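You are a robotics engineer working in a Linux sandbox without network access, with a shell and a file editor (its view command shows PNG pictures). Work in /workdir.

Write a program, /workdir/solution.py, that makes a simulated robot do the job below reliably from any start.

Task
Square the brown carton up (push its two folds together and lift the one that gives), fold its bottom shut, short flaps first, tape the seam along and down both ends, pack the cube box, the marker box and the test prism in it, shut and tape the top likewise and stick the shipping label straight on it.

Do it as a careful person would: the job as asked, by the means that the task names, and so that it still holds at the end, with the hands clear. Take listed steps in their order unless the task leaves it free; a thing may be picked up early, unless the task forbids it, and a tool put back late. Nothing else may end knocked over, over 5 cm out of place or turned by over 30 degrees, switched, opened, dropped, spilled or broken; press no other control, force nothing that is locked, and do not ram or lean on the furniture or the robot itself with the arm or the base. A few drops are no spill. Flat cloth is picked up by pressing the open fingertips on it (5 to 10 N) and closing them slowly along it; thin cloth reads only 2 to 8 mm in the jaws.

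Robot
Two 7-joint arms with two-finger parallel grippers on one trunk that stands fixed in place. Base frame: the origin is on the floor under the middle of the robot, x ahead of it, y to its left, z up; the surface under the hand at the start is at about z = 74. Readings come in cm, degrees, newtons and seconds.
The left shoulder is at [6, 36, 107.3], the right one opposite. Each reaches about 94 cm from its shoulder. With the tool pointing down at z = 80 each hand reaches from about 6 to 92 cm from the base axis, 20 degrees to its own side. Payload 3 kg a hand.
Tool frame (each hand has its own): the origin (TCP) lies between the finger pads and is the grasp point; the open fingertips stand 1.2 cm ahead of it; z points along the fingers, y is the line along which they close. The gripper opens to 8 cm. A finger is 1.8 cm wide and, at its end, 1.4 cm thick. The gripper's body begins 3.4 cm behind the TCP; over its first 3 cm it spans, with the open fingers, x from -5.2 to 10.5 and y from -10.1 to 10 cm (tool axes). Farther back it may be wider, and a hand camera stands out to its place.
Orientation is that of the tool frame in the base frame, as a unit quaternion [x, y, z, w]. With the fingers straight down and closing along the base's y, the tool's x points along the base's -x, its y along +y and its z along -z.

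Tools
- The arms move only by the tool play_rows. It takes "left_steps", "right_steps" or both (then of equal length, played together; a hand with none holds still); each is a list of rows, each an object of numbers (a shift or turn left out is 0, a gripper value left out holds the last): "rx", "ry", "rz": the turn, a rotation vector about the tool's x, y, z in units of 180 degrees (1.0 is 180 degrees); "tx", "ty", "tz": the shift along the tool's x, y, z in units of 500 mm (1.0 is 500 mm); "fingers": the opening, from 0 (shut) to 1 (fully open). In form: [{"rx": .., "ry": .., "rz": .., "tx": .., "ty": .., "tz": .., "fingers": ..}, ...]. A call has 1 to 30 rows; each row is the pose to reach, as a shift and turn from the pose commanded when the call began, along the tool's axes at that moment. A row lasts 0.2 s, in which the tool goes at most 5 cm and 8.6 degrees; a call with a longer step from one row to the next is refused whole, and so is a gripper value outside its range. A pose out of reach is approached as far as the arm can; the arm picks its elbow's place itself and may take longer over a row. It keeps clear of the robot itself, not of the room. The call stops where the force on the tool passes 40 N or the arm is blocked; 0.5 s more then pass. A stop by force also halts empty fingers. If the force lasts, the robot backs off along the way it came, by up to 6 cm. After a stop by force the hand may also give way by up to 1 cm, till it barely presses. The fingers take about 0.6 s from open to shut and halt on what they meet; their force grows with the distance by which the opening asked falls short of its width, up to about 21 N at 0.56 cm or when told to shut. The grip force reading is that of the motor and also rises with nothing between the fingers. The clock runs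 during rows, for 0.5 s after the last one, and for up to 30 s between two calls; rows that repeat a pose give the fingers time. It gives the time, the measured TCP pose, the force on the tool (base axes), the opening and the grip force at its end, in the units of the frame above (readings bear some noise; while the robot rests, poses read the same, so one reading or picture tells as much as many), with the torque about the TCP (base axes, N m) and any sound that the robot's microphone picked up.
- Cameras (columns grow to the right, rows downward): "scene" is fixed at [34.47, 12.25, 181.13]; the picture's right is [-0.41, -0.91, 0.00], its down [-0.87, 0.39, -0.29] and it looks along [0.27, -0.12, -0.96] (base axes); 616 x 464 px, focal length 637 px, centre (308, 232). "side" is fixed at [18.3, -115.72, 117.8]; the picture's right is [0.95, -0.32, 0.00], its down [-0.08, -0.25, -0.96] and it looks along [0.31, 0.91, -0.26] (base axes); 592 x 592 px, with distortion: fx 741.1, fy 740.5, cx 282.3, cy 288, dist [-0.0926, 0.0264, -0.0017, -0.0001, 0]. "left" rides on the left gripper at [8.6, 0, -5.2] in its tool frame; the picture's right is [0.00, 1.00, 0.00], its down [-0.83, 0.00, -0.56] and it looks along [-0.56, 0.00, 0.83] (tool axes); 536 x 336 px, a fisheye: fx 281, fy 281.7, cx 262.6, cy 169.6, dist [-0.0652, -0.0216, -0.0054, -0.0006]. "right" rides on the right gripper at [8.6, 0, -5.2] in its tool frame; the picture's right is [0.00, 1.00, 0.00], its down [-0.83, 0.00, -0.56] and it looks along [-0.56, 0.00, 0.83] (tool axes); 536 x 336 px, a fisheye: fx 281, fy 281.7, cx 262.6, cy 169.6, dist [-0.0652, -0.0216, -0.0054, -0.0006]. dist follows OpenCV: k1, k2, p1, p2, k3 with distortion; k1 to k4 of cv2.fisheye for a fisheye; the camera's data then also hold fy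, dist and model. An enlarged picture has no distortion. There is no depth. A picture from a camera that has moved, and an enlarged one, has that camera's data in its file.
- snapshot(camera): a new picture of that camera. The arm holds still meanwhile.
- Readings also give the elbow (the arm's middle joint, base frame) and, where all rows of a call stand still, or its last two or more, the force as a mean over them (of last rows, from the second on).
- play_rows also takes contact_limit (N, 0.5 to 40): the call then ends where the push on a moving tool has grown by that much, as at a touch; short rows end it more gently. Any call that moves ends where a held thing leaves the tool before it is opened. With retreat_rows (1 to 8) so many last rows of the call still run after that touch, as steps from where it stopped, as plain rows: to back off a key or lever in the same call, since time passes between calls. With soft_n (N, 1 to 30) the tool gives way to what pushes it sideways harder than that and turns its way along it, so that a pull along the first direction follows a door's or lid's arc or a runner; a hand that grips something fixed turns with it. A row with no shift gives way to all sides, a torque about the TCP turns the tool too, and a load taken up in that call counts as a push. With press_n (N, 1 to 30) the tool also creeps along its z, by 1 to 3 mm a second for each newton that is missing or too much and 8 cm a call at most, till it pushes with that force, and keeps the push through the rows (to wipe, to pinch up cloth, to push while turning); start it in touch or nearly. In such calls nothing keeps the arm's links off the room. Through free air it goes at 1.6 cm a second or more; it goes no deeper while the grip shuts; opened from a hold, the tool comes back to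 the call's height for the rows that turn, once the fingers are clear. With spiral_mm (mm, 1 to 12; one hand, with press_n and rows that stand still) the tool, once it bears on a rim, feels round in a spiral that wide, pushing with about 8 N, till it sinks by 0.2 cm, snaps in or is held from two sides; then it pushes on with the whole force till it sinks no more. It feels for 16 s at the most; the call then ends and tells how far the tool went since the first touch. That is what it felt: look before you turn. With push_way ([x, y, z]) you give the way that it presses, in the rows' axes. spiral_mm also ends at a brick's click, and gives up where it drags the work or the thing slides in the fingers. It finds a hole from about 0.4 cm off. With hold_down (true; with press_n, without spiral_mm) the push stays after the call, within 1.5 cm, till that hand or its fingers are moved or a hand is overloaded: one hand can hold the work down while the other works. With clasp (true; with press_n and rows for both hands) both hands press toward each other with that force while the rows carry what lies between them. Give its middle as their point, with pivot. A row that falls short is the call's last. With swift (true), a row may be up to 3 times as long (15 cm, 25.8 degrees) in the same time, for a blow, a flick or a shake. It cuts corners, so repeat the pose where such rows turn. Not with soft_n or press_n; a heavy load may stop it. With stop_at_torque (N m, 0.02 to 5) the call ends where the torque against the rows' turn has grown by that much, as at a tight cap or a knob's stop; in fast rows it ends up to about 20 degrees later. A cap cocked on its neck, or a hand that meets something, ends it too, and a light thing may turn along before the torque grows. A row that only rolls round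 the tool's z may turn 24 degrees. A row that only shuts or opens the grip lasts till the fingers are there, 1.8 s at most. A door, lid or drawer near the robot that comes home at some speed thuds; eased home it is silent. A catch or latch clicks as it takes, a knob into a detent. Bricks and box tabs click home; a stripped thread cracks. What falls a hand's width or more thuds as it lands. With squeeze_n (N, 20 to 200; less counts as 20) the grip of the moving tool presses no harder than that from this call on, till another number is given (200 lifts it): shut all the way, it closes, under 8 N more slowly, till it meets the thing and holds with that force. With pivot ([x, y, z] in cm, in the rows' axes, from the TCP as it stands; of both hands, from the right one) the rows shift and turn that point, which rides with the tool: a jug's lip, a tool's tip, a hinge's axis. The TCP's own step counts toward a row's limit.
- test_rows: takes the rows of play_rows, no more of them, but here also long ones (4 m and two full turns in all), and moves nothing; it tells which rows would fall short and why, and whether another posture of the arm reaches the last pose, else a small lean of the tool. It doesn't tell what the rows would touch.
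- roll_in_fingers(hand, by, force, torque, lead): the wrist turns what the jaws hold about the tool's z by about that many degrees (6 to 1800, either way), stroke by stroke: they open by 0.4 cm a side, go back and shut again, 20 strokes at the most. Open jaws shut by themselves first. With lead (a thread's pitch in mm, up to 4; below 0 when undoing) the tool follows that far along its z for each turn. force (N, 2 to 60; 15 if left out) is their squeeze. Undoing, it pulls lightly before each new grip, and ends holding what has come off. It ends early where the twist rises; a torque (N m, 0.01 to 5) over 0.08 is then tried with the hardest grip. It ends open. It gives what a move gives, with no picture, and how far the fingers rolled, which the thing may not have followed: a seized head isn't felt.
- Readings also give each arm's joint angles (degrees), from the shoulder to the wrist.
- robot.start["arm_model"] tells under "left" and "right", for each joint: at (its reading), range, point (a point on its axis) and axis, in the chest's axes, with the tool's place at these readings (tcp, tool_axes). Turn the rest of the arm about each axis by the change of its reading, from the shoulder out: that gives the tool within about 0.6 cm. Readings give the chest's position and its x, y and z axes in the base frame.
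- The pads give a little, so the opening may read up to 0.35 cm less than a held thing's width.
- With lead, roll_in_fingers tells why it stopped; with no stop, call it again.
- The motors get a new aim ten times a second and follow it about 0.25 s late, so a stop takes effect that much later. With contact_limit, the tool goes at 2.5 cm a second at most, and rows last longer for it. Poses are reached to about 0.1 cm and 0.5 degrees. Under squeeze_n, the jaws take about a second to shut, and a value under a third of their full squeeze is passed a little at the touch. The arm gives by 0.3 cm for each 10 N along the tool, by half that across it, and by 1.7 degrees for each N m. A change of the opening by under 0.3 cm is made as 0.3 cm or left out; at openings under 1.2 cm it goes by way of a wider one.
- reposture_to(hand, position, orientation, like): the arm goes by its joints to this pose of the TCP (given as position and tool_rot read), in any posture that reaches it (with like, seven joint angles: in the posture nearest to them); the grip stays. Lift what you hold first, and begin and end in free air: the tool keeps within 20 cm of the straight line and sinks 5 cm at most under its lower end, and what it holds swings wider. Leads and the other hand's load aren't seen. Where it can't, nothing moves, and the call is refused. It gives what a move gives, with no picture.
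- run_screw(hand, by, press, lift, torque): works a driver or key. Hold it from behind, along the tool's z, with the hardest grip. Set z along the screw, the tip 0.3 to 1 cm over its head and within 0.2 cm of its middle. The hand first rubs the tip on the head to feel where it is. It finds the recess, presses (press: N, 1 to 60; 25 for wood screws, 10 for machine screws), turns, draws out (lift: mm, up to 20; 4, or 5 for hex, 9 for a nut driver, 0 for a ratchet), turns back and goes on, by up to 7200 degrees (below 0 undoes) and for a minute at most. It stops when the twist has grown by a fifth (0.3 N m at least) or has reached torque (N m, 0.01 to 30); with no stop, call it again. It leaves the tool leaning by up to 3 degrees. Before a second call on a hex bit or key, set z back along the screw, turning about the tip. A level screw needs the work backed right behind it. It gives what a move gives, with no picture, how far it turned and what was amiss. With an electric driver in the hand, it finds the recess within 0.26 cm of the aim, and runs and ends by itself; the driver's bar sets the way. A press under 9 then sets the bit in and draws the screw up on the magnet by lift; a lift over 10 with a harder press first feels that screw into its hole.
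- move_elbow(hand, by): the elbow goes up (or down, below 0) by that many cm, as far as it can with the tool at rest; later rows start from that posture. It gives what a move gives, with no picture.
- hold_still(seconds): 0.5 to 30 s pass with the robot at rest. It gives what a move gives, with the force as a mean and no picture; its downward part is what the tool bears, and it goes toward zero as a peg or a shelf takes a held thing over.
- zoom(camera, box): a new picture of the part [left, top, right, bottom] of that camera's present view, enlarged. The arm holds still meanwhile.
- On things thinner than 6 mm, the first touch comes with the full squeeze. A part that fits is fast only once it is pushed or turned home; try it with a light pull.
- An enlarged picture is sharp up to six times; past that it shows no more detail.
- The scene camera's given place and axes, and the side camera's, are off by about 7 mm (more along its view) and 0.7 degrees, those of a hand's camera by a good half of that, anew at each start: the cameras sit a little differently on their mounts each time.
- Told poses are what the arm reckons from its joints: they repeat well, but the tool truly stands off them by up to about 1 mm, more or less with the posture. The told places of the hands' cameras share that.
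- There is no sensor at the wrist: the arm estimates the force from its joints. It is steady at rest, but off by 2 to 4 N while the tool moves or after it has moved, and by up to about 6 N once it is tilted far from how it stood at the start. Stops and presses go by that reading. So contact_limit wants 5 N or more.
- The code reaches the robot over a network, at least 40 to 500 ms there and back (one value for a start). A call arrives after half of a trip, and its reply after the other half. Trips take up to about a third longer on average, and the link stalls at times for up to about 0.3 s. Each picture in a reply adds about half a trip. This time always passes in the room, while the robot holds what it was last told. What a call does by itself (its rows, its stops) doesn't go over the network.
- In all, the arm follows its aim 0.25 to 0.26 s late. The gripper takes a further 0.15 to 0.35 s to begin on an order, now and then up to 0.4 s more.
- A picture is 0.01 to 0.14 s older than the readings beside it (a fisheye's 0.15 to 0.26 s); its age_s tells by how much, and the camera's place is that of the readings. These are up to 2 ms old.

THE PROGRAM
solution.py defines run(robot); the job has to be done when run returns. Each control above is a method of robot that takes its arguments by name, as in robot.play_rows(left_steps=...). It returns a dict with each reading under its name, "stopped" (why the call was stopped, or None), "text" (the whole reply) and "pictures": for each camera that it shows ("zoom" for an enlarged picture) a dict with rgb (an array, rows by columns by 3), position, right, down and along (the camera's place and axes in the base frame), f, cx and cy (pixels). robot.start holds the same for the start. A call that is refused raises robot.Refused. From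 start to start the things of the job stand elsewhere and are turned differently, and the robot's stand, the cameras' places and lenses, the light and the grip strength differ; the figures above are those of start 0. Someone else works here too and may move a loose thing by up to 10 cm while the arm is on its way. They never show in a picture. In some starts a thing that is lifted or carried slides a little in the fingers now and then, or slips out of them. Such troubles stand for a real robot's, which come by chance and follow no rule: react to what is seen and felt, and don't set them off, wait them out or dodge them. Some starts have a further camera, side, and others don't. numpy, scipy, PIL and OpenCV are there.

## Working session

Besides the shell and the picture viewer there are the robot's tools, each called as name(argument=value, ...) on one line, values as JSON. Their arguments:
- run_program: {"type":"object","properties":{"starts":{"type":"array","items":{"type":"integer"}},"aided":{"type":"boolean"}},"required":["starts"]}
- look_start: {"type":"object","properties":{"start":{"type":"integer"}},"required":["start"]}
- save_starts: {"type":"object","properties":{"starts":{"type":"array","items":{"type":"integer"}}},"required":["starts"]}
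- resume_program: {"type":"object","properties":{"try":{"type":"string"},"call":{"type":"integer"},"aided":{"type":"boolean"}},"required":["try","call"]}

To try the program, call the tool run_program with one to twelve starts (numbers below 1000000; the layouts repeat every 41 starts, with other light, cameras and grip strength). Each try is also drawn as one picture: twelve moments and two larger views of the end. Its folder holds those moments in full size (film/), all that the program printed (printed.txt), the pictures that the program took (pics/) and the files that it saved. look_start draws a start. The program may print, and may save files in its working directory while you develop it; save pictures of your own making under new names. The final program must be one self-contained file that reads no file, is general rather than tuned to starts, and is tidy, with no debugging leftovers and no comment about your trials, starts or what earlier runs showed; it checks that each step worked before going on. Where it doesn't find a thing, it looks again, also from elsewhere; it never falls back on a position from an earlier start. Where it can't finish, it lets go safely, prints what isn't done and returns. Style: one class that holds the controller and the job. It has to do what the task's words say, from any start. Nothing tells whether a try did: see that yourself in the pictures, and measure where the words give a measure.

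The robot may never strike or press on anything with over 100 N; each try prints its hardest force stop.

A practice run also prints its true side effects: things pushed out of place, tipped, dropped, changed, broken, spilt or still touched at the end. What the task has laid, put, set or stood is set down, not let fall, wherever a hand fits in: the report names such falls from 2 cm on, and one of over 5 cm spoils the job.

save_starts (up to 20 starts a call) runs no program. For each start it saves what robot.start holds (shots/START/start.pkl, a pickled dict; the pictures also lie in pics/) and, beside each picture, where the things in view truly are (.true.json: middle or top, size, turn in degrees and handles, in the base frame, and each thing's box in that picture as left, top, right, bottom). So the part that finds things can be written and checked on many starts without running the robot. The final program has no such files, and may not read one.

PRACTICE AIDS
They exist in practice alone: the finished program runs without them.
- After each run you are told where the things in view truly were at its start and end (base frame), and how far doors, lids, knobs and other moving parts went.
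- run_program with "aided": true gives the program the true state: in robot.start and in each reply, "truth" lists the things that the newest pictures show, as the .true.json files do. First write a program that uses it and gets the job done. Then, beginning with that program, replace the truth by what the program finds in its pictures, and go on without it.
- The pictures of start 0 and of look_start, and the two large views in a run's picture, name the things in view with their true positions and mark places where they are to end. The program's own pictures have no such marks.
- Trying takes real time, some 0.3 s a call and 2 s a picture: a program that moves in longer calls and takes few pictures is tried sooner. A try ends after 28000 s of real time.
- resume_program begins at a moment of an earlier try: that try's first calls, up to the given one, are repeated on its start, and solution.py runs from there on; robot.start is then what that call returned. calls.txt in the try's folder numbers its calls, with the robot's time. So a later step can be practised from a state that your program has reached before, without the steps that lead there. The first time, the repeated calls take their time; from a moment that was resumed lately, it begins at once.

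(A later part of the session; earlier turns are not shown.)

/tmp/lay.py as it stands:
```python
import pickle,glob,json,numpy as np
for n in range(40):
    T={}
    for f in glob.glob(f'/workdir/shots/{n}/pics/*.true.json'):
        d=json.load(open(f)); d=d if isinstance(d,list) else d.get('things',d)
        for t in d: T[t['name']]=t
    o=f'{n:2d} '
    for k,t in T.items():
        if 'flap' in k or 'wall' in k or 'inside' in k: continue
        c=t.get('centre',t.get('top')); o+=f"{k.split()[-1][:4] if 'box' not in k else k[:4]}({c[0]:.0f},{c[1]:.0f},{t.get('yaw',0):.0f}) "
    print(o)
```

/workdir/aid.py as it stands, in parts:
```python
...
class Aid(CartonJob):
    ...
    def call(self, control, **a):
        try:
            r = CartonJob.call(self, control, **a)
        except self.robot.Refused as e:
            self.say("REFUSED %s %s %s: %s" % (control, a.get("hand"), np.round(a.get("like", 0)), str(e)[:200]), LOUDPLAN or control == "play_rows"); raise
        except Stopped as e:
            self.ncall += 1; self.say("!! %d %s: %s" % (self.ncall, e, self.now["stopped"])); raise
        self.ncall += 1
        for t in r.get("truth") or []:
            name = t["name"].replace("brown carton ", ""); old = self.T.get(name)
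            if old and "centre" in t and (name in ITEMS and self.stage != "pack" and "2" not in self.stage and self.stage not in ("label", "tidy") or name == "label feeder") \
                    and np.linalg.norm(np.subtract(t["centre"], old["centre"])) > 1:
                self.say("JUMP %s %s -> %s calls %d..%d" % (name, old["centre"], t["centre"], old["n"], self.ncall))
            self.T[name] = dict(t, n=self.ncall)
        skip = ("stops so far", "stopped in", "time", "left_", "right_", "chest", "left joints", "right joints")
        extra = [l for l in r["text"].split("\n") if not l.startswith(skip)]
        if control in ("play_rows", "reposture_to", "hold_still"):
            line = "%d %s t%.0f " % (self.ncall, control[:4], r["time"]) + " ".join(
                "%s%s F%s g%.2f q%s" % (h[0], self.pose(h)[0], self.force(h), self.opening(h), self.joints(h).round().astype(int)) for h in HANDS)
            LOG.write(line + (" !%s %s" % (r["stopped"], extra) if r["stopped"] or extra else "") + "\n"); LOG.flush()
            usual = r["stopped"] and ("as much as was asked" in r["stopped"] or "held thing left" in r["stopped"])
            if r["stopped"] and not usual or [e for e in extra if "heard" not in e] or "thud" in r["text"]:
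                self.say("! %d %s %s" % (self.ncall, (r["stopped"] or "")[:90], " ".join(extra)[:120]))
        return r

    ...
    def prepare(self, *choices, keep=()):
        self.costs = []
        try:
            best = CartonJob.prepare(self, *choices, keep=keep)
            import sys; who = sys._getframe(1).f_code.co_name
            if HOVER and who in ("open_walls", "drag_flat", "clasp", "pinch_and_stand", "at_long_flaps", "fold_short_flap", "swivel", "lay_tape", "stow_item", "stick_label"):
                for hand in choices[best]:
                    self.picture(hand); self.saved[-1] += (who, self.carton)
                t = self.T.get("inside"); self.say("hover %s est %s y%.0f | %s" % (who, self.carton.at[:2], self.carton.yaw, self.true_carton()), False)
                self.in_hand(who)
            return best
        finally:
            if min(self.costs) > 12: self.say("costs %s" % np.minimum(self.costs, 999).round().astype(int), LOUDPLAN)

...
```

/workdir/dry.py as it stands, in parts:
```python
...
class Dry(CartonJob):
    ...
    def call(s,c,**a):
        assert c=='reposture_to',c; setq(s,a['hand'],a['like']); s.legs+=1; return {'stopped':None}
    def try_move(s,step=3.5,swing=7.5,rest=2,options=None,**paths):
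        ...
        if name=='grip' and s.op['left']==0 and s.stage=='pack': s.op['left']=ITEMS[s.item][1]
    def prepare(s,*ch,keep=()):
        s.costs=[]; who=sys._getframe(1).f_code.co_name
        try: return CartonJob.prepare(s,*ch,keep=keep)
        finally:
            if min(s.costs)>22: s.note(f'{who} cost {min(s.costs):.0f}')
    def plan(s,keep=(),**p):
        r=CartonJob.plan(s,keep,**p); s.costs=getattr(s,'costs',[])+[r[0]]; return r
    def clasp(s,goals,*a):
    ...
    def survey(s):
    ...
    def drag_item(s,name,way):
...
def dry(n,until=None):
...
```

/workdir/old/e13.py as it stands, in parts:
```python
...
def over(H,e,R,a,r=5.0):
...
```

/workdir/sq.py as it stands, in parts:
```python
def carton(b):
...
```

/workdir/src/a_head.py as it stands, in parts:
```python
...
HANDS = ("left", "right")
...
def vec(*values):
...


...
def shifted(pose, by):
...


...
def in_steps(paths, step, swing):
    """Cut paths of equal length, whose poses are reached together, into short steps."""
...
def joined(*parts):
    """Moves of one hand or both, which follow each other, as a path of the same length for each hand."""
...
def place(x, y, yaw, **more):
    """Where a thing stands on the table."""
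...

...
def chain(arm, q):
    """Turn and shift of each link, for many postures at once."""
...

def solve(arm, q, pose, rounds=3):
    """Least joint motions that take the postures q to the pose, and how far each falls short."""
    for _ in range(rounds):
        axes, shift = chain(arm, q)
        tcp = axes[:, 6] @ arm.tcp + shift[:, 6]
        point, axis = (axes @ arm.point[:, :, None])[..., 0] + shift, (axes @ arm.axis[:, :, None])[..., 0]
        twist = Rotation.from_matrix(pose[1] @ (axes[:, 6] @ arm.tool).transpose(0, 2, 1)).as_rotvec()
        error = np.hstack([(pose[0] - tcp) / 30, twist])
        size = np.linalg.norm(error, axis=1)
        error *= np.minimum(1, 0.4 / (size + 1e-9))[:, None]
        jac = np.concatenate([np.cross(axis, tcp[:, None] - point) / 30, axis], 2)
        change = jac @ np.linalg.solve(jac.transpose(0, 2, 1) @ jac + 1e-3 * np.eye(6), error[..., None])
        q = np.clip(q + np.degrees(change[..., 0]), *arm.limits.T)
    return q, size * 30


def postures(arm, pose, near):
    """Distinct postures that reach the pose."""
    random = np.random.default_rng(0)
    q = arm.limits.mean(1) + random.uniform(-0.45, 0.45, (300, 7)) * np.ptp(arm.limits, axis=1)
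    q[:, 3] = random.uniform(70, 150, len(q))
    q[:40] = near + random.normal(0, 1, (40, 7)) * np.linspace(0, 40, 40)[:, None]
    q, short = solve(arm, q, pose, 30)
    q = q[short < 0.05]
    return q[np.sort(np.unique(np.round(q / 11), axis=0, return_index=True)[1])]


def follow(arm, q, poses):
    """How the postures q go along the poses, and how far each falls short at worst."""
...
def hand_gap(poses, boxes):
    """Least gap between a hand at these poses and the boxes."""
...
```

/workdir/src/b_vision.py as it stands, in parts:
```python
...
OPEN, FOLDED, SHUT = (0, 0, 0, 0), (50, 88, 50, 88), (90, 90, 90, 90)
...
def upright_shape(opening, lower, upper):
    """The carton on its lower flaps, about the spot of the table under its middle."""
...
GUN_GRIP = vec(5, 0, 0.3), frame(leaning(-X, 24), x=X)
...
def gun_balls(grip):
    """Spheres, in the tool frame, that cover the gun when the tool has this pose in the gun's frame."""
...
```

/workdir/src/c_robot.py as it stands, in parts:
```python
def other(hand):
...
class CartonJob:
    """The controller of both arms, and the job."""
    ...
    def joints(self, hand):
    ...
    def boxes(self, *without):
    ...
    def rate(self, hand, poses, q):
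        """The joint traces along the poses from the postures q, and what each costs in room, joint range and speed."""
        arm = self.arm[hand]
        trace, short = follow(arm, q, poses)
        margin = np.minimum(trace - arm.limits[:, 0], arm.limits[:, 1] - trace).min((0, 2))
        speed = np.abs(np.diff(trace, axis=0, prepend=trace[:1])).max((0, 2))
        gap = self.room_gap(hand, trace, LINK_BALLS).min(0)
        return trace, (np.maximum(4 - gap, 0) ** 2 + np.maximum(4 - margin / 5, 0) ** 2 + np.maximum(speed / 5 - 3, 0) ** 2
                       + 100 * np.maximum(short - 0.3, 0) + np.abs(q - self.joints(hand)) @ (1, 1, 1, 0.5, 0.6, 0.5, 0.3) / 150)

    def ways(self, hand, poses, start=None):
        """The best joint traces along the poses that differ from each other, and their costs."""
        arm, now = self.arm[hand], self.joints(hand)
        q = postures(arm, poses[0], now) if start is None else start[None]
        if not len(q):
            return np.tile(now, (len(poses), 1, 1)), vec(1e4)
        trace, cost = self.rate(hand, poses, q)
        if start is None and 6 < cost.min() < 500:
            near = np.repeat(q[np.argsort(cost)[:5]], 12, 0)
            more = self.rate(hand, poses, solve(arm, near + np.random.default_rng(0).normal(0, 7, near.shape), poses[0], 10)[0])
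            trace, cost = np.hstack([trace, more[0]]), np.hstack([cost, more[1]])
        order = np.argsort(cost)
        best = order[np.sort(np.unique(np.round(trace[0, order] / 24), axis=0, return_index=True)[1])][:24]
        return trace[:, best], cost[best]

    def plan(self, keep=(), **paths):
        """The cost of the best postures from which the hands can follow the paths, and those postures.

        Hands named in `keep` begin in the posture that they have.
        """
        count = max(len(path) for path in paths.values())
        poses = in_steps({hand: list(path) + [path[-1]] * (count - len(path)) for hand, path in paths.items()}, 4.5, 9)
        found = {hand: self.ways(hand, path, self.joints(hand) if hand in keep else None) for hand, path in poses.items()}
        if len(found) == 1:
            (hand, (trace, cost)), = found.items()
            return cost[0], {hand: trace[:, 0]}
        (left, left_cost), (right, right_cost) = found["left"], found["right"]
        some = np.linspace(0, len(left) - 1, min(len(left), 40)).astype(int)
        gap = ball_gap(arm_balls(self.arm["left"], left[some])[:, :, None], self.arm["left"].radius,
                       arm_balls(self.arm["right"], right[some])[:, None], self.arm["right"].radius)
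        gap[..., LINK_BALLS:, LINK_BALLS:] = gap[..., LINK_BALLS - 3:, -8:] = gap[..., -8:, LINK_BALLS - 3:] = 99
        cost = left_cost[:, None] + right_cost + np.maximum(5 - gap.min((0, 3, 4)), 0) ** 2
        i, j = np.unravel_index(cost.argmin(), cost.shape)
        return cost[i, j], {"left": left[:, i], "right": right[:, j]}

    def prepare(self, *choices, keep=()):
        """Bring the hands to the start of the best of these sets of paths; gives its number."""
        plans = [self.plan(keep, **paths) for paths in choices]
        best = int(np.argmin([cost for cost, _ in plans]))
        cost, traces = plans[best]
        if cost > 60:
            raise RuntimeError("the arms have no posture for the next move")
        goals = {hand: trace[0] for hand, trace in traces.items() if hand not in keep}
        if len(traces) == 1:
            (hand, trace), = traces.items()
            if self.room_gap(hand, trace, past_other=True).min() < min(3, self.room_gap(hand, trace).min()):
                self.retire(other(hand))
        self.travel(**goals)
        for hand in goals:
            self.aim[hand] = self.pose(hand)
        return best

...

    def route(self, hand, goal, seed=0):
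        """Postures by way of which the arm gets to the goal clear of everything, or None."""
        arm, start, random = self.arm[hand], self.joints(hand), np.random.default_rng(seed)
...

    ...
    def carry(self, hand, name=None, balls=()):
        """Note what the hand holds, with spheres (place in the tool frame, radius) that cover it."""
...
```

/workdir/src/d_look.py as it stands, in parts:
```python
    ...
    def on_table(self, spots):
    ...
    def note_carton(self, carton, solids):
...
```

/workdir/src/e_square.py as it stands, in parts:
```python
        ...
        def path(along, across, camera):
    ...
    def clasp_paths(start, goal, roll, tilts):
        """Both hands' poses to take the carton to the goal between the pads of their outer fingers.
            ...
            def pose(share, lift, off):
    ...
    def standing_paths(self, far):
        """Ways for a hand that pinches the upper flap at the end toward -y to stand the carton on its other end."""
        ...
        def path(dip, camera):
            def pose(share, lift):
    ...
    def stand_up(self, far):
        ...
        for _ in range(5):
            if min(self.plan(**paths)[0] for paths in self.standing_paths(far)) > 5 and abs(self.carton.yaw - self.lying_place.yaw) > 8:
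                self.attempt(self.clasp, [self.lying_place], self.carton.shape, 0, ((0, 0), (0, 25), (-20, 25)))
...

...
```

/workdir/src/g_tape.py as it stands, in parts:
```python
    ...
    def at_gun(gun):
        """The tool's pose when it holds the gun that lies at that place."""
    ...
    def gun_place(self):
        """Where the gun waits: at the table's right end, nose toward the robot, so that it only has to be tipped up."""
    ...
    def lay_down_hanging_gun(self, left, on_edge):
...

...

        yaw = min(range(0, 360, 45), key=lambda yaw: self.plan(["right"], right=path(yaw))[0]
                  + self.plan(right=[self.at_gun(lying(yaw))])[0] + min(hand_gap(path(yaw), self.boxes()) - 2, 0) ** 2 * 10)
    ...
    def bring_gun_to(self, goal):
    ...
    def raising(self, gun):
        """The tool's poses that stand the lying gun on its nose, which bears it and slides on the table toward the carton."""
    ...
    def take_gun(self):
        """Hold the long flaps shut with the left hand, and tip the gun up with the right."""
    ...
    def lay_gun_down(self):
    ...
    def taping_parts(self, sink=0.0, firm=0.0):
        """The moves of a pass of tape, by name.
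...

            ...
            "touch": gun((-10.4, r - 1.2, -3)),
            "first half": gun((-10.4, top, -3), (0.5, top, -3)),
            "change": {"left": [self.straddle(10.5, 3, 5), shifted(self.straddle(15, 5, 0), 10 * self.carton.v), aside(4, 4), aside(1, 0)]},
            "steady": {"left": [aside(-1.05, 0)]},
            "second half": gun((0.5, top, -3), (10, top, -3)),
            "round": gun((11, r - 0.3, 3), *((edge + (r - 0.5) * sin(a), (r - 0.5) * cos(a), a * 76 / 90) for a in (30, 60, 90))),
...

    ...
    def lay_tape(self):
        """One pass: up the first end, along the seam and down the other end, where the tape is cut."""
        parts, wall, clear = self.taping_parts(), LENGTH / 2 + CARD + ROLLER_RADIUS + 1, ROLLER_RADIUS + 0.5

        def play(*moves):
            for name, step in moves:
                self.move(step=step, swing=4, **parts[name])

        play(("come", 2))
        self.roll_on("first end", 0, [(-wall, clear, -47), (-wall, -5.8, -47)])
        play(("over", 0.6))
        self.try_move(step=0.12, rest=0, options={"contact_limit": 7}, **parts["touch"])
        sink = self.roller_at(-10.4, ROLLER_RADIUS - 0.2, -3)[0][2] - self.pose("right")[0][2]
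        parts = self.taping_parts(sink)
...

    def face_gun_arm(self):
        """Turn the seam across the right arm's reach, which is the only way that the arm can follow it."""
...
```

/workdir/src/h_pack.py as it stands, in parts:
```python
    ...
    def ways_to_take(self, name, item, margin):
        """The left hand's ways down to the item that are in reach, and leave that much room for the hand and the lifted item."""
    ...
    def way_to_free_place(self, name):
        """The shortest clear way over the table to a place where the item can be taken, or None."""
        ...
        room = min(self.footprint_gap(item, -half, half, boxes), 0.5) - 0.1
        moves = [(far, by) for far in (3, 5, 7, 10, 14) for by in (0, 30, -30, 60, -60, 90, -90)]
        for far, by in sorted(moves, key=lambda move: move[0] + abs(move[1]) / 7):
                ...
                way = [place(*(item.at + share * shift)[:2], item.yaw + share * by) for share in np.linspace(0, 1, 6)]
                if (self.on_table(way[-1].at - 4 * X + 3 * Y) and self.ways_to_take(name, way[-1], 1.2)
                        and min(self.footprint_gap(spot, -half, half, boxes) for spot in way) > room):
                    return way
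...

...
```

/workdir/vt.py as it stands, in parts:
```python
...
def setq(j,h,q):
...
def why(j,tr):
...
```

```bash
cd /workdir; python - <<'E'
s=open('src/a_head.py').read()
a=s.index("def solve("); b=s.index("def postures(")
s=s[:a]+'''def jacobian(arm, q):
    """Place and axes of the tool, and how they change with each joint; 30 cm count as much as a radian."""
    axes, shift = chain(arm, q)
    tcp = axes[:, 6] @ arm.tcp + shift[:, 6]
    point, axis = (axes @ arm.point[:, :, None])[..., 0] + shift, (axes @ arm.axis[:, :, None])[..., 0]
    return tcp, axes[:, 6] @ arm.tool, np.concatenate([np.cross(axis, tcp[:, None] - point) / 30, axis], 2)


def agility(arm, q):
    """How far each posture is from one in which the tool can't move some way."""
    jac = jacobian(arm, q.reshape(-1, 7))[2]
    return np.sqrt(np.abs(np.linalg.eigvalsh(jac.transpose(0, 2, 1) @ jac)[:, 0])).reshape(q.shape[:-1])


def solve(arm, q, pose, rounds=3):
    """Least joint motions that take the postures q to the pose, and how far each falls short."""
    for _ in range(rounds):
        tcp, axes, jac = jacobian(arm, q)
        error = np.hstack([(pose[0] - tcp) / 30, Rotation.from_matrix(pose[1] @ axes.transpose(0, 2, 1)).as_rotvec()])
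        size = np.linalg.norm(error, axis=1)
        error *= np.minimum(1, 0.4 / (size + 1e-9))[:, None]
        change = jac @ np.linalg.solve(jac.transpose(0, 2, 1) @ jac + 1e-3 * np.eye(6), error[..., None])
        q = np.clip(q + np.degrees(change[..., 0]), *arm.limits.T)
    return q, size * 30


'''+s[b:]
open('src/a_head.py','w').write(s)
E
cat > /tmp/a.py <<'E'
import sys; sys.path.insert(0,'/workdir')
from dry import *
for n in (5,16,7):
    j=dry(n,'tape'); j.face_gun_arm(); j.bring_gun_to(j.gun_place()); parts=j.taping_parts(); g=j.gun
    j.carry("right",None,gun_balls(GUN_GRIP)); grasp=j.at_gun(g); arm=j.arm['right']
    P=joined({'right':[shifted(grasp,12*Z),grasp]},parts['close'],{'right':j.raising(g)},*list(parts.values())[1:])
    poses=in_steps(P,4.5,9)['right']
    q=solve(arm,np.linspace([-60,42,50,98,-43,82,-9],[-76,80,88,95,-79,111,4],16),poses[0],20)[0]
    tr,c=j.rate('right',poses,q); A=agility(arm,tr)
    sh=[follow(arm,q,in_steps(P,a,b)['right'])[1] for a,b in((3,7),(1,3),(2,4))]
    for i in range(len(q)): print(n,q[i,:3].round(),round(c[i],1),A[:,i].min().round(3),A[:,i].argmin(),[round(s[i],1) for s in sh])
E
OMP_NUM_THREADS=1 python /tmp/a.py | sed 's/np.float64//g' | cut -c1-150
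```

```text
5 [-60.  43.  50.] 1542.5 0.046 44 [(14.6), (14.0), (14.3)]
5 [-62.  45.  53.] 228.4 0.103 24 [(2.3), (0.1), (0.6)]
5 [-64.  47.  56.] 12.9 0.121 25 [(0.3), (0.0), (0.0)]
5 [-66.  49.  58.] 9.0 0.145 25 [(0.0), (0.0), (0.0)]
5 [-67.  51.  61.] 849.8 0.081 93 [(0.1), (0.0), (0.0)]
5 [-69.  53.  64.] 857.6 0.099 93 [(7.0), (0.1), (5.5)]
5 [-70.  56.  67.] 850.0 0.086 39 [(1.2), (0.1), (0.0)]
5 [-71.  58.  69.] 850.1 0.034 38 [(0.4), (9.8), (0.9)]
5 [-72.  61.  72.] 850.1 0.02 37 [(6.9), (0.1), (0.7)]
5 [-73.  64.  74.] 850.2 0.067 38 [(0.7), (0.0), (0.0)]
5 [-74.  67.  77.] 12.5 0.13 37 [(0.0), (0.0), (0.0)]
5 [-75.  69.  79.] 51.3 0.161 37 [(0.7), (0.5), (0.5)]
5 [-75.  72.  81.] 80.8 0.162 37 [(1.0), (0.9), (1.0)]
5 [-75.  75.  83.] 136.5 0.162 37 [(1.5), (0.9), (1.1)]
5 [-76.  78.  86.] 142.4 0.162 37 [(1.5), (0.9), (1.2)]
5 [-76.  80.  88.] 142.6 0.162 37 [(1.5), (0.9), (1.2)]
16 [-59.  43.  51.] 1622.8 0.033 44 [(14.7), (13.7), (14.5)]
16 [-61.  45.  53.] 210.7 0.104 24 [(2.1), (0.1), (0.5)]
16 [-63.  47.  56.] 12.7 0.121 25 [(0.3), (0.0), (0.0)]
16 [-65.  49.  59.] 9.3 0.146 25 [(0.0), (0.0), (0.0)]
16 [-66.  51.  62.] 896.6 0.087 93 [(0.0), (0.0), (0.0)]
16 [-68.  53.  64.] 934.4 0.109 81 [(0.8), (0.9), (5.8)]
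16 [-69.  56.  67.] 896.7 0.091 39 [(0.4), (0.0), (0.0)]
16 [-70.  58.  70.] 896.8 0.04 38 [(0.5), (0.3), (0.7)]
16 [-71.  61.  72.] 896.9 0.024 37 [(1.0), (0.1), (0.8)]
16 [-72.  64.  75.] 896.9 0.058 38 [(0.4), (0.0), (0.0)]
16 [-73.  67.  77.] 11.8 0.125 37 [(0.0), (0.0), (0.0)]
16 [-73.  69.  79.] 34.9 0.161 37 [(0.7), (0.5), (0.5)]
16 [-74.  72.  82.] 75.8 0.162 37 [(0.9), (0.8), (1.0)]
16 [-74.  75.  84.] 133.3 0.162 37 [(1.5), (0.9), (1.1)]
16 [-74.  78.  86.] 141.0 0.162 37 [(1.5), (0.9), (1.1)]
16 [-75.  80.  88.] 141.2 0.162 37 [(1.5), (0.9), (1.1)]
7 [-43.  58.  45.] 595.7 0.082 25 [(6.1), (0.3), (2.0)]
7 [-44.  59.  47.] 232.7 0.102 25 [(2.3), (0.1), (0.3)]
7 [-45.  61.  49.] 38.5 0.127 25 [(0.5), (0.0), (0.1)]
7 [-46.  62.  52.] 9.5 0.133 112 [(0.1), (0.0), (0.0)]
7 [-47.  63.  54.] 6.7 0.142 112 [(0.0), (0.0), (0.0)]
7 [-48.  64.  57.] 5.0 0.128 40 [(0.0), (0.0), (0.0)]
7 [-49.  66.  60.] 4.0 0.093 40 [(0.0), (0.0), (0.1)]
7 [-50.  67.  62.] 1662.0 0.029 39 [(14.5), (0.1), (0.1)]
7 [-51.  69.  65.] 1675.2 0.068 39 [(0.9), (10.6), (0.9)]
7 [-51.  71.  68.] 67.2 0.066 39 [(0.8), (0.0), (0.0)]
7 [-52.  72.  70.] 7.3 0.108 38 [(0.0), (0.0), (0.0)]
7 [-53.  74.  73.] 14.7 0.145 37 [(0.0), (0.4), (0.3)]
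7 [-53.  76.  76.] 86.2 0.16 37 [(0.8), (0.5), (0.6)]
7 [-53.  78.  78.] 102.7 0.161 37 [(0.8), (0.8), (0.7)]
7 [-54.  79.  81.] 122.1 0.161 37 [(1.4), (0.9), (1.1)]
7 [-54.  81.  84.] 133.8 0.161 37 [(1.5), (0.9), (1.1)]
```

```bash
cd /workdir; cat > /tmp/a.py <<'E'
import sys; sys.path.insert(0,'/workdir')
from dry import *
for n in (5,7):
    j=dry(n,'tape'); j.face_gun_arm(); j.bring_gun_to(j.gun_place()); parts=j.taping_parts(); g=j.gun
    j.carry("right",None,gun_balls(GUN_GRIP)); grasp=j.at_gun(g); arm=j.arm['right']; names=list(parts)
    R=j.raising(g); cat=lambda a,b:[p for k in names[names.index(a):names.index(b)+1] for p in parts[k].get('right',[])]
    seg=lambda p: in_steps({'right':p},4.5,9)['right']
    s1=seg([R[-1],*R[::-1],shifted(grasp,12*Z)]); s2=seg([R[-1],*cat('come','cut')]); s3=seg([R[-1],*cat('come','first half')])
    q=postures(arm,R[-1],j.joints('right')); q=q[(q[:,0]<0)&(q[:,1]>0)&(q[:,4]<0)]; q=q[np.argsort(q[:,1])]
    out=[]
    for s in (s1,s2,s3):
        tr,c=j.rate('right',s,q); out.append((c,agility(arm,tr).min(0)))
    for i in range(len(q)): print(n,q[i].round().astype(int),[(int(c[i]),round(a[i],2)) for c,a in out])
    s4=seg([cat('first half','first half')[-1],*cat('second half','back')]); s5=seg([cat('first half','first half')[-1],*cat('second half','cut')])
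    q=postures(arm,s4[0],j.joints('right')); q=q[(q[:,1]>0)&(q[:,4]<0)&(q[:,0]<30)]; q=q[np.argsort(q[:,1])]; out=[]
    for s in (s4,s5):
        tr,c=j.rate('right',s,q); out.append((c,agility(arm,tr).min(0)))
    for i in range(len(q)): print('  mid',q[i].round().astype(int),[(int(c[i]),round(a[i],2)) for c,a in out])
E
OMP_NUM_THREADS=1 python /tmp/a.py | sed 's/np.float64//g' | cut -c1-150
```

```text
5 [ -91   69   77  131 -164   15   88] [(5624, (0.01)), (18, (0.27)), (18, (0.27))]
5 [ -94   82   77  133 -152   20   66] [(5, (0.19)), (58, (0.09)), (5, (0.11))]
5 [ -95   83   78  134 -151   20   64] [(5, (0.2)), (46, (0.08)), (22, (0.09))]
5 [ -99   99   78  137 -143   29   43] [(18, (0.35)), (75, (0.16)), (75, (0.16))]
  mid [-127   18  145  136 -157    8 -209] [(4597, (0.14)), (4594, (0.17))]
  mid [-103   31  121  141 -138   16  119] [(38, (0.22)), (38, (0.25))]
  mid [-102   32  119  141 -137   18  116] [(18, (0.22)), (18, (0.25))]
  mid [ -90   53  110  146 -130   33   94] [(393, (0.14)), (3, (0.14))]
  mid [ -85   65  108  147 -129   42   84] [(402, (0.14)), (3, (0.14))]
  mid [ -84   68  107  148 -129   44   82] [(3, (0.19)), (2, (0.2))]
  mid [ -80   82  106  150 -131   55   73] [(5, (0.35)), (3, (0.41))]
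  mid [ -80   84  106  150 -131   56   72] [(6, (0.36)), (3, (0.42))]
  mid [ -79   87  106  150 -132   57   70] [(9, (0.38)), (5, (0.43))]
  mid [ -78   92  106  151 -133   61   67] [(17, (0.41)), (9, (0.46))]
  mid [ -76   99  106  152 -135   66   63] [(53, (0.42)), (18, (0.47))]
7 [ -74   66   73  117 -164   15   97] [(5894, (0.01)), (18, (0.14)), (18, (0.25))]
7 [ -75   70   75  118 -160   16   88] [(5744, (0.0)), (12, (0.21)), (12, (0.21))]
7 [ -78   80   77  120 -152   20   71] [(5, (0.18)), (5, (0.09)), (5, (0.09))]
7 [ -79   83   78  121 -150   22   66] [(3, (0.22)), (118, (0.06)), (118, (0.06))]
7 [ -83   99   81  124 -145   30   47] [(18, (0.24)), (103, (0.16)), (103, (0.16))]
  mid [ -79    5  100  120 -164    5 -197] [(4950, (0.06)), (4948, (0.06))]
  mid [ -76    9   96  121 -156    7 -209] [(4958, (0.07)), (4956, (0.07))]
  mid [ -74   25   96  126 -137   15  119] [(18, (0.07)), (18, (0.07))]
  mid [ -73   31   96  127 -134   19  111] [(11, (0.14)), (11, (0.17))]
  mid [ -72   38   97  129 -131   24  103] [(5, (0.13)), (5, (0.26))]
  mid [ -70   58   99  132 -130   38   87] [(2, (0.21)), (2, (0.37))]
  mid [ -69   63   99  133 -131   42   83] [(2, (0.24)), (2, (0.39))]
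  mid [ -67   78  101  135 -133   52   73] [(2, (0.34)), (2, (0.44))]
  mid [ -66   83  102  135 -134   55   71] [(4, (0.37)), (2, (0.46))]
  mid [ -64   94  103  136 -137   62   64] [(17, (0.43)), (11, (0.49))]
  mid [ -63   99  104  137 -139   65   60] [(36, (0.43)), (18, (0.51))]
```

```bash
cd /workdir; python - <<'E'
s=open('src/c_robot.py').read()
s=s.replace('''                       + 100 * np.maximum(short - 0.3, 0) + np.abs''','''                       + 0.06 / (agility(arm, trace).min(0) ** 2 + 0.002) + 100 * np.maximum(short - 0.3, 0)
                       + np.abs''')
a=s.index("    def ways("); b=s.index("        if len(found) == 1:")
s=s[:a]+'''    def ways(self, hand, poses, scatter=None):
        """The best joint traces along the poses, and their costs; from any posture, or within `scatter` degrees of the present."""
        arm, now, random = self.arm[hand], self.joints(hand), np.random.default_rng(0)

        def round_about(q, degrees):
            return solve(arm, q + random.normal(0, degrees, q.shape), poses[0], 10)[0]

        if scatter is not None:
            q = np.vstack([now, round_about(np.tile(now, (40, 1)), scatter)]) if scatter else now[None]
            trace, cost = self.rate(hand, poses, q[np.abs(q - now).max(1) <= 2 * scatter])
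            best = np.argsort(cost)[:24]
            return trace[:, best], cost[best]
        q = postures(arm, poses[0], now)
        if not len(q):
            return np.tile(now, (len(poses), 1, 1)), vec(1e4)
        trace, cost = self.rate(hand, poses, q)
        if 7 < cost.min() < 500:
            more = self.rate(hand, poses, round_about(np.repeat(q[np.argsort(cost)[:5]], 12, 0), 7))
            trace, cost = np.hstack([trace, more[0]]), np.hstack([cost, more[1]])
        order = np.argsort(cost)
        best = order[np.sort(np.unique(np.round(trace[0, order] / 24), axis=0, return_index=True)[1])][:24]
        return trace[:, best], cost[best]

    def plan(self, keep=None, **paths):
        """The cost of the best postures from which the hands can follow the paths, and the traces of those postures.

        `keep` tells for a hand within how many degrees of its present posture it has to begin.
        """
        count = max(len(path) for path in paths.values())
        poses = in_steps({hand: list(path) + [path[-1]] * (count - len(path)) for hand, path in paths.items()}, 4.5, 9)
        found = {hand: self.ways(hand, path, (keep or {}).get(hand)) for hand, path in poses.items()}
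'''+s[b:]
s=s.replace("def prepare(self, *choices, keep=()):","def prepare(self, *choices):").replace("self.plan(keep, **paths) for paths in choices","self.plan(**paths) for paths in choices").replace("for hand, trace in traces.items() if hand not in keep}","for hand, trace in traces.items()}")
s=s.replace('''    def route(self''','''    def swing_elbow(self, hand, *moves):
        """With the tool at rest, raise or lower the elbow to where the arm makes the coming moves best."""
        arm = self.arm[hand]
        paths = joined({each: [self.aim[each]] for each in HANDS}, *moves)
        axes, shift = chain(arm, np.array([self.joints(hand), self.plan({hand: 15, other(hand): 0}, **paths)[1][hand][0]]))
        rise = np.diff((axes[:, 3] @ arm.point[3] + shift[:, 3])[:, 2])[0]
        if abs(rise) > 1:
            self.call("move_elbow", hand=hand, by=float(rise))

    def route(self''')
open('src/c_robot.py','w').write(s)
s=open('src/g_tape.py').read()
s=s.replace('self.plan(["right"], ','self.plan({"right": 0}, ')
s=s.replace('''        play(("come", 2))
''','''        self.swing_elbow("right", *moves[2:5])
        play(("come", 2))
''').replace('''        play(("over", 0.6))
''','''        play(("over", 0.6))
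        self.swing_elbow("right", *moves[5:])
''').replace('''ROLLER_RADIUS + 0.5

        def play''','''ROLLER_RADIUS + 0.5
        moves = list(parts.values())

        def play''')
s=s.replace('''        if self.plan({"right": 0}, right=[self.aim["right"], *way])[0] > 60:
''','''        self.swing_elbow("right", {"right": way})
        if self.plan({"right": 0}, right=[self.aim["right"], *way])[0] > 60:
''')
open('src/g_tape.py','w').write(s)
s=open('src/e_square.py').read()
s=s.replace("self.standing_paths(far)) > 5 and","self.standing_paths(far)) > 6.5 and")
open('src/e_square.py','w').write(s)
s=open('dry.py').read()
s=s.replace("        assert c=='reposture_to',c;","        if c=='move_elbow':\n            if getattr(s,'loud',0): print('elbow',a,s.lastplan[0],s.lastplan[1][a['hand']][0].round())\n            setq(s,a['hand'],s.lastplan[1][a['hand']][0]); return\n        assert c=='reposture_to',c;")
s=s.replace("def prepare(s,*ch,keep=()):","def prepare(s,*ch):").replace("CartonJob.prepare(s,*ch,keep=keep)","CartonJob.prepare(s,*ch)").replace("def plan(s,keep=(),**p):\n        r=CartonJob.plan(s,keep,**p);","def plan(s,keep=None,**p):\n        s.lastplan=r=CartonJob.plan(s,keep,**p);")
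open('dry.py','w').write(s)
s=open('aid.py').read()
s=s.replace("def prepare(self, *choices, keep=()):","def prepare(self, *choices):").replace("CartonJob.prepare(self, *choices, keep=keep)","CartonJob.prepare(self, *choices)").replace("def plan(self, keep=(), **paths)","def plan(self, keep=None, **paths)").replace('("play_rows", "reposture_to", "hold_still")','("play_rows", "reposture_to", "hold_still", "move_elbow")')
open('aid.py','w').write(s)
E
cat > /tmp/a.py <<'E'
import sys; sys.path.insert(0,'/workdir')
from dry import *
j=dry(5,'tape'); j.face_gun_arm(); j.bring_gun_to(j.gun_place()); j.loud='right'
j.take_gun(); j.lay_tape(); j.lay_gun_down()
j=Dry(12); j.survey(); j.note_carton(j.station,upright_shape(90,SHUT,(-47,0,-47,0))); n='marker box'; way=j.way_to_free_place(n); print(way[-1].at,way[-1].yaw)
f=j.first_in_reach
def g(ch):
    for c in ch: r=j.plan(**c); print(round(r[0]),hand_gap(c['left'],j.boxes(n)).round(1),why(j,r[1]))
    return f(ch)
j.first_in_reach=g; j.drag_item(n,way)
E
OMP_NUM_THREADS=1 python /tmp/a.py 2>&1| cut -c1-150
```

```text
grasp_gun [ 60. -59.  77.] [-62  60  52  95 -58  78  -2] [0.]
grip [ 60. -59.  77.] [-62  60  52  95 -58  78  -2] [0.]
take_gun [ 62. -37.  95.] [ -93   77   77  132 -156   18   74] [0.]
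elbow {'hand': 'right', 'by': -1.6705541835424782} 6.884287100733202 [ -94.   80.   77.  133. -153.   19.   69.]
play [ 64. -41.  97.] [ -86   71   65  120 -117  -17   77] [0.]
roll_on [ 63. -39. 104.] [ -89   60   71  125 -110  -18   82] [0.]
play [ 59. -27. 113.] [ -98   57  104  141 -126   21   78] [0.]
elbow {'hand': 'right', 'by': -9.329010526834494} 10.971417631107169 [ -94.   76.  104.  144. -123.   36.   63.]
lay_tape [ 59. -27. 111.] [ -94   77  101  145 -127   35   65] [0.]
roll_on [ 55. -17. 111.] [ -82   75  105  149 -132   49   79] [0.]
roll_on [ 52.  -8. 111.] [ -68   70  108  148 -132   60   89] [0.]
play [44. 14. 99.] [  13   41   63  122 -122  102   57] [0.]
roll_on [44. 14. 94.] [  16   46   58  122 -126  104   61] [0.]
play [ 47.   6. 104.] [ -32   36   93  137 -121   76   87] [0.]
play [ 46.   7. 115.] [ -41   42  109  133 -113   74   84] [0.]
play [ 62. -37. 115.] [-100   78  102  137 -110   30   41] [0.]
elbow {'hand': 'right', 'by': 7.573496302619091} 3.510102541457405 [-102.   63.  100.  135. -109.   17.   49.]
lay_gun_down [ 62. -37.  95.] [ -95   85   78  134 -150   22   61] [0.]
lay_gun_down [ 60. -59.  77.] [-63  63  55  95 -61  80  -1] [0.]
grip [ 60. -59.  77.] [-63  63  55  95 -61  80  -1] [0.]
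release_gun [ 60. -59.  86.] [-67  55  61  97 -55  86  -3] [0.]
[83.8 11.6 74. ] 168.0
163 1.3 l[51, 81, -77, 65, 76, 82, 66] margin 6(j2) gap 2.9@8 sp 25 | 
164 0.8 l[-23, 77, 71, 65, -69, 79, -64] margin 7(j2) gap 3.2@8 sp 17 | 
162 0.1 l[-136, -65, 128, 67, 50, 69, -49] margin 7(j1) gap 1.6@8 sp 28 | 
165 0.1 l[-24, 78, 73, 65, -72, 80, -184] margin 6(j2) gap 3.2@8 sp 25 | 
163 -0.2 l[51, 82, -78, 65, 78, 83, 6] margin 5(j2) gap 2.9@8 sp 25 | 
166 -0.2 l[50, 79, -74, 65, 73, 80, -174] margin 6(j2) gap 3.0@8 sp 26 | 
161 -0.2 l[-136, -66, 128, 67, 50, 70, -19] margin 7(j1) gap 1.6@8 sp 28 | 
163 -0.2 l[-23, 77, 71, 65, -70, 79, -154] margin 7(j2) gap 3.2@8 sp 24 | 
Traceback (most recent call last):
  File "/tmp/a.py", line 10, in <module>
    j.first_in_reach=g; j.drag_item(n,way)
                        ~~~~~~~~~~~^^^^^^^
  File "/workdir/dry.py", line 71, in drag_item
    a=s.items[name].at; CartonJob.drag_item(s,name,way); s.note(f'DRAG {name[:4]} {(s.items[name].at-a)[:2].round()} {way[-1].yaw-way[0].yaw:.0f}')
                        ~~~~~~~~~~~~~~~~~~~^^^^^^^^^^^^
  File "job", line 1928, in drag_item
  File "/workdir/dry.py", line 45, in prepare
    try: return CartonJob.prepare(s,*ch)
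                ~~~~~~~~~~~~~~~~~^^^^^^^
  File "job", line 696, in prepare
RuntimeError: the arms have no posture for the next move
```

```bash
cd /workdir; python - <<'E'
s=open('src/h_pack.py').read()
s=s.replace('''        moves = [(far, by)''','''        shoulder = self.arm["left"].point[1]
        reach = max(np.linalg.norm(item.at - shoulder), 82)
        moves = [(far, by)''').replace('''                if (self.on_table(way[-1].at - 4 * X + 3 * Y) and self.ways_to_take(name, way[-1], 1.2)
''','''                if (self.on_table(way[-1].at - 4 * X + 3 * Y) and np.linalg.norm(way[-1].at - shoulder) < reach
                        and self.ways_to_take(name, way[-1], 1.2)
''')
open('src/h_pack.py','w').write(s)
E
cat > /tmp/a.py <<'E'
import sys; sys.path.insert(0,'/workdir')
from dry import *
j=dry(2,'turn'); x,y,_=j.station.at; print(j.carton.at,j.carton.yaw,j.leaflet.at,j.label.at)
for gx,gy in ((x,-14),(x+3,-14),(x+6,-14),(x,-9),(x+3,-9)):
  for yaw in (-35,-50,-68):
    r=j.plan(**j.clasp_paths(j.carton,place(gx,gy,yaw),90,(25,78))); print(gx,gy,yaw,round(r[0]),why(j,r[1]) if r[0]<50 else '')
E
export OMP_NUM_THREADS=1; (python dry.py 12 > /tmp/o1 &  python /tmp/a.py 2>&1| cut -c1-250; wait); cat /tmp/o1
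```

```text
[ 50.17 -13.    74.  ] -68.48144640088655 [ 71.95 -16.96  74.  ] [58. 20. 74.]
50.16666666666666 -14 -35 35 l[-29, -28, 88, 145, 36, 11, -131] margin 29(j4) gap 7.4@0 sp 15 | r[62, -39, -68, 165, 120, 33, -170] margin 8(j4) gap -0.0@5 sp 28 | mutual 12.9 at [5, 23, 10] of 22
50.16666666666666 -14 -50 41 l[-30, -33, 90, 143, 48, 14, -140] margin 30(j3) gap 6.4@5 sp 14 | r[30, -21, -34, 168, 121, 53, -157] margin 6(j4) gap -1.2@5 sp 19 | mutual 11.4 at [6, 10, 10] of 22
50.16666666666666 -14 -68 43 l[-30, -33, 90, 143, 48, 14, -140] margin 25(j3) gap 6.4@5 sp 14 | r[25, -20, -29, 168, 122, 54, -156] margin 6(j4) gap -1.2@5 sp 21 | mutual 11.1 at [6, 10, 10] of 22
53.16666666666666 -14 -35 33 l[-29, -28, 88, 145, 36, 11, -131] margin 27(j3) gap 7.4@0 sp 15 | r[62, -39, -68, 165, 120, 33, -171] margin 8(j4) gap 0.0@5 sp 27 | mutual 12.9 at [5, 23, 10] of 22
53.16666666666666 -14 -50 41 l[-29, -28, 88, 145, 36, 11, -131] margin 25(j3) gap 7.4@0 sp 15 | r[39, -23, -43, 168, 121, 49, -159] margin 6(j4) gap -1.1@5 sp 20 | mutual 12.9 at [4, 23, 10] of 22
53.16666666666666 -14 -68 42 l[-30, -33, 90, 143, 48, 14, -140] margin 23(j3) gap 6.4@5 sp 14 | r[25, -20, -28, 168, 122, 54, -156] margin 6(j4) gap -1.2@5 sp 20 | mutual 11.0 at [6, 10, 10] of 22
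56.16666666666666 -14 -35 32 l[-29, -28, 88, 145, 36, 11, -131] margin 24(j3) gap 7.4@0 sp 15 | r[62, -39, -68, 165, 120, 33, -171] margin 8(j4) gap 0.1@5 sp 25 | mutual 12.9 at [18, 7, 6] of 22
56.16666666666666 -14 -50 38 l[-29, -28, 88, 145, 36, 11, -131] margin 21(j3) gap 7.4@0 sp 15 | r[61, -38, -67, 165, 120, 34, -170] margin 8(j4) gap -0.1@5 sp 29 | mutual 12.8 at [7, 10, 10] of 22
56.16666666666666 -14 -68 42 l[-30, -33, 90, 143, 48, 14, -140] margin 20(j3) gap 6.4@5 sp 14 | r[27, -20, -31, 168, 122, 54, -156] margin 6(j4) gap -1.2@5 sp 20 | mutual 10.9 at [6, 10, 10] of 22
50.16666666666666 -9 -35 40 l[-30, -36, 90, 142, 54, 16, -145] margin 32(j4) gap 5.0@5 sp 13 | r[61, -38, -67, 165, 120, 34, -170] margin 8(j4) gap -0.1@5 sp 30 | mutual 11.0 at [6, 10, 10] of 22
50.16666666666666 -9 -50 42 l[-30, -36, 90, 142, 54, 16, -145] margin 32(j4) gap 5.0@5 sp 13 | r[29, -20, -32, 168, 122, 53, -157] margin 6(j4) gap -1.2@5 sp 19 | mutual 10.4 at [4, 10, 10] of 22
50.16666666666666 -9 -68 29 l[-30, -36, 90, 142, 54, 16, -145] margin 29(j3) gap 5.0@5 sp 13 | r[-107, 90, 69, 154, -152, 3, 49] margin 0(j2) gap 4.8@7 sp 25 | mutual 13.9 at [15, 10, 23] of 22
53.16666666666666 -9 -35 37 l[-30, -33, 90, 143, 48, 14, -140] margin 31(j4) gap 6.4@5 sp 14 | r[61, -38, -67, 165, 120, 34, -170] margin 8(j4) gap -0.1@5 sp 28 | mutual 11.7 at [7, 10, 10] of 22
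53.16666666666666 -9 -50 41 l[-30, -33, 90, 143, 48, 14, -140] margin 31(j3) gap 6.4@5 sp 14 | r[40, -23, -44, 168, 121, 49, -159] margin 6(j4) gap -1.1@5 sp 20 | mutual 11.3 at [6, 10, 10] of 22
53.16666666666666 -9 -68 29 l[-30, -33, 90, 143, 48, 14, -140] margin 26(j3) gap 6.4@5 sp 14 | r[-108, 90, 69, 154, -152, 3, 48] margin 0(j2) gap 5.2@4 sp 24 | mutual 14.0 at [14, 10, 23] of 22
12 xe 48.333333333333336 st [60.33 -9.  ] legs 141 cpu 39 pack:DRAG cube [0. 3.] 0 | pack:DRAG mark [-9. -5.] 0
```

```bash
cd /workdir
cp -r src old/src_071; ./mk quiet; (OMP_NUM_THREADS=1 nohup python dry.py $(seq 0 39) > v/d3.txt 2>&1 &)
```

```text
(no output)
```

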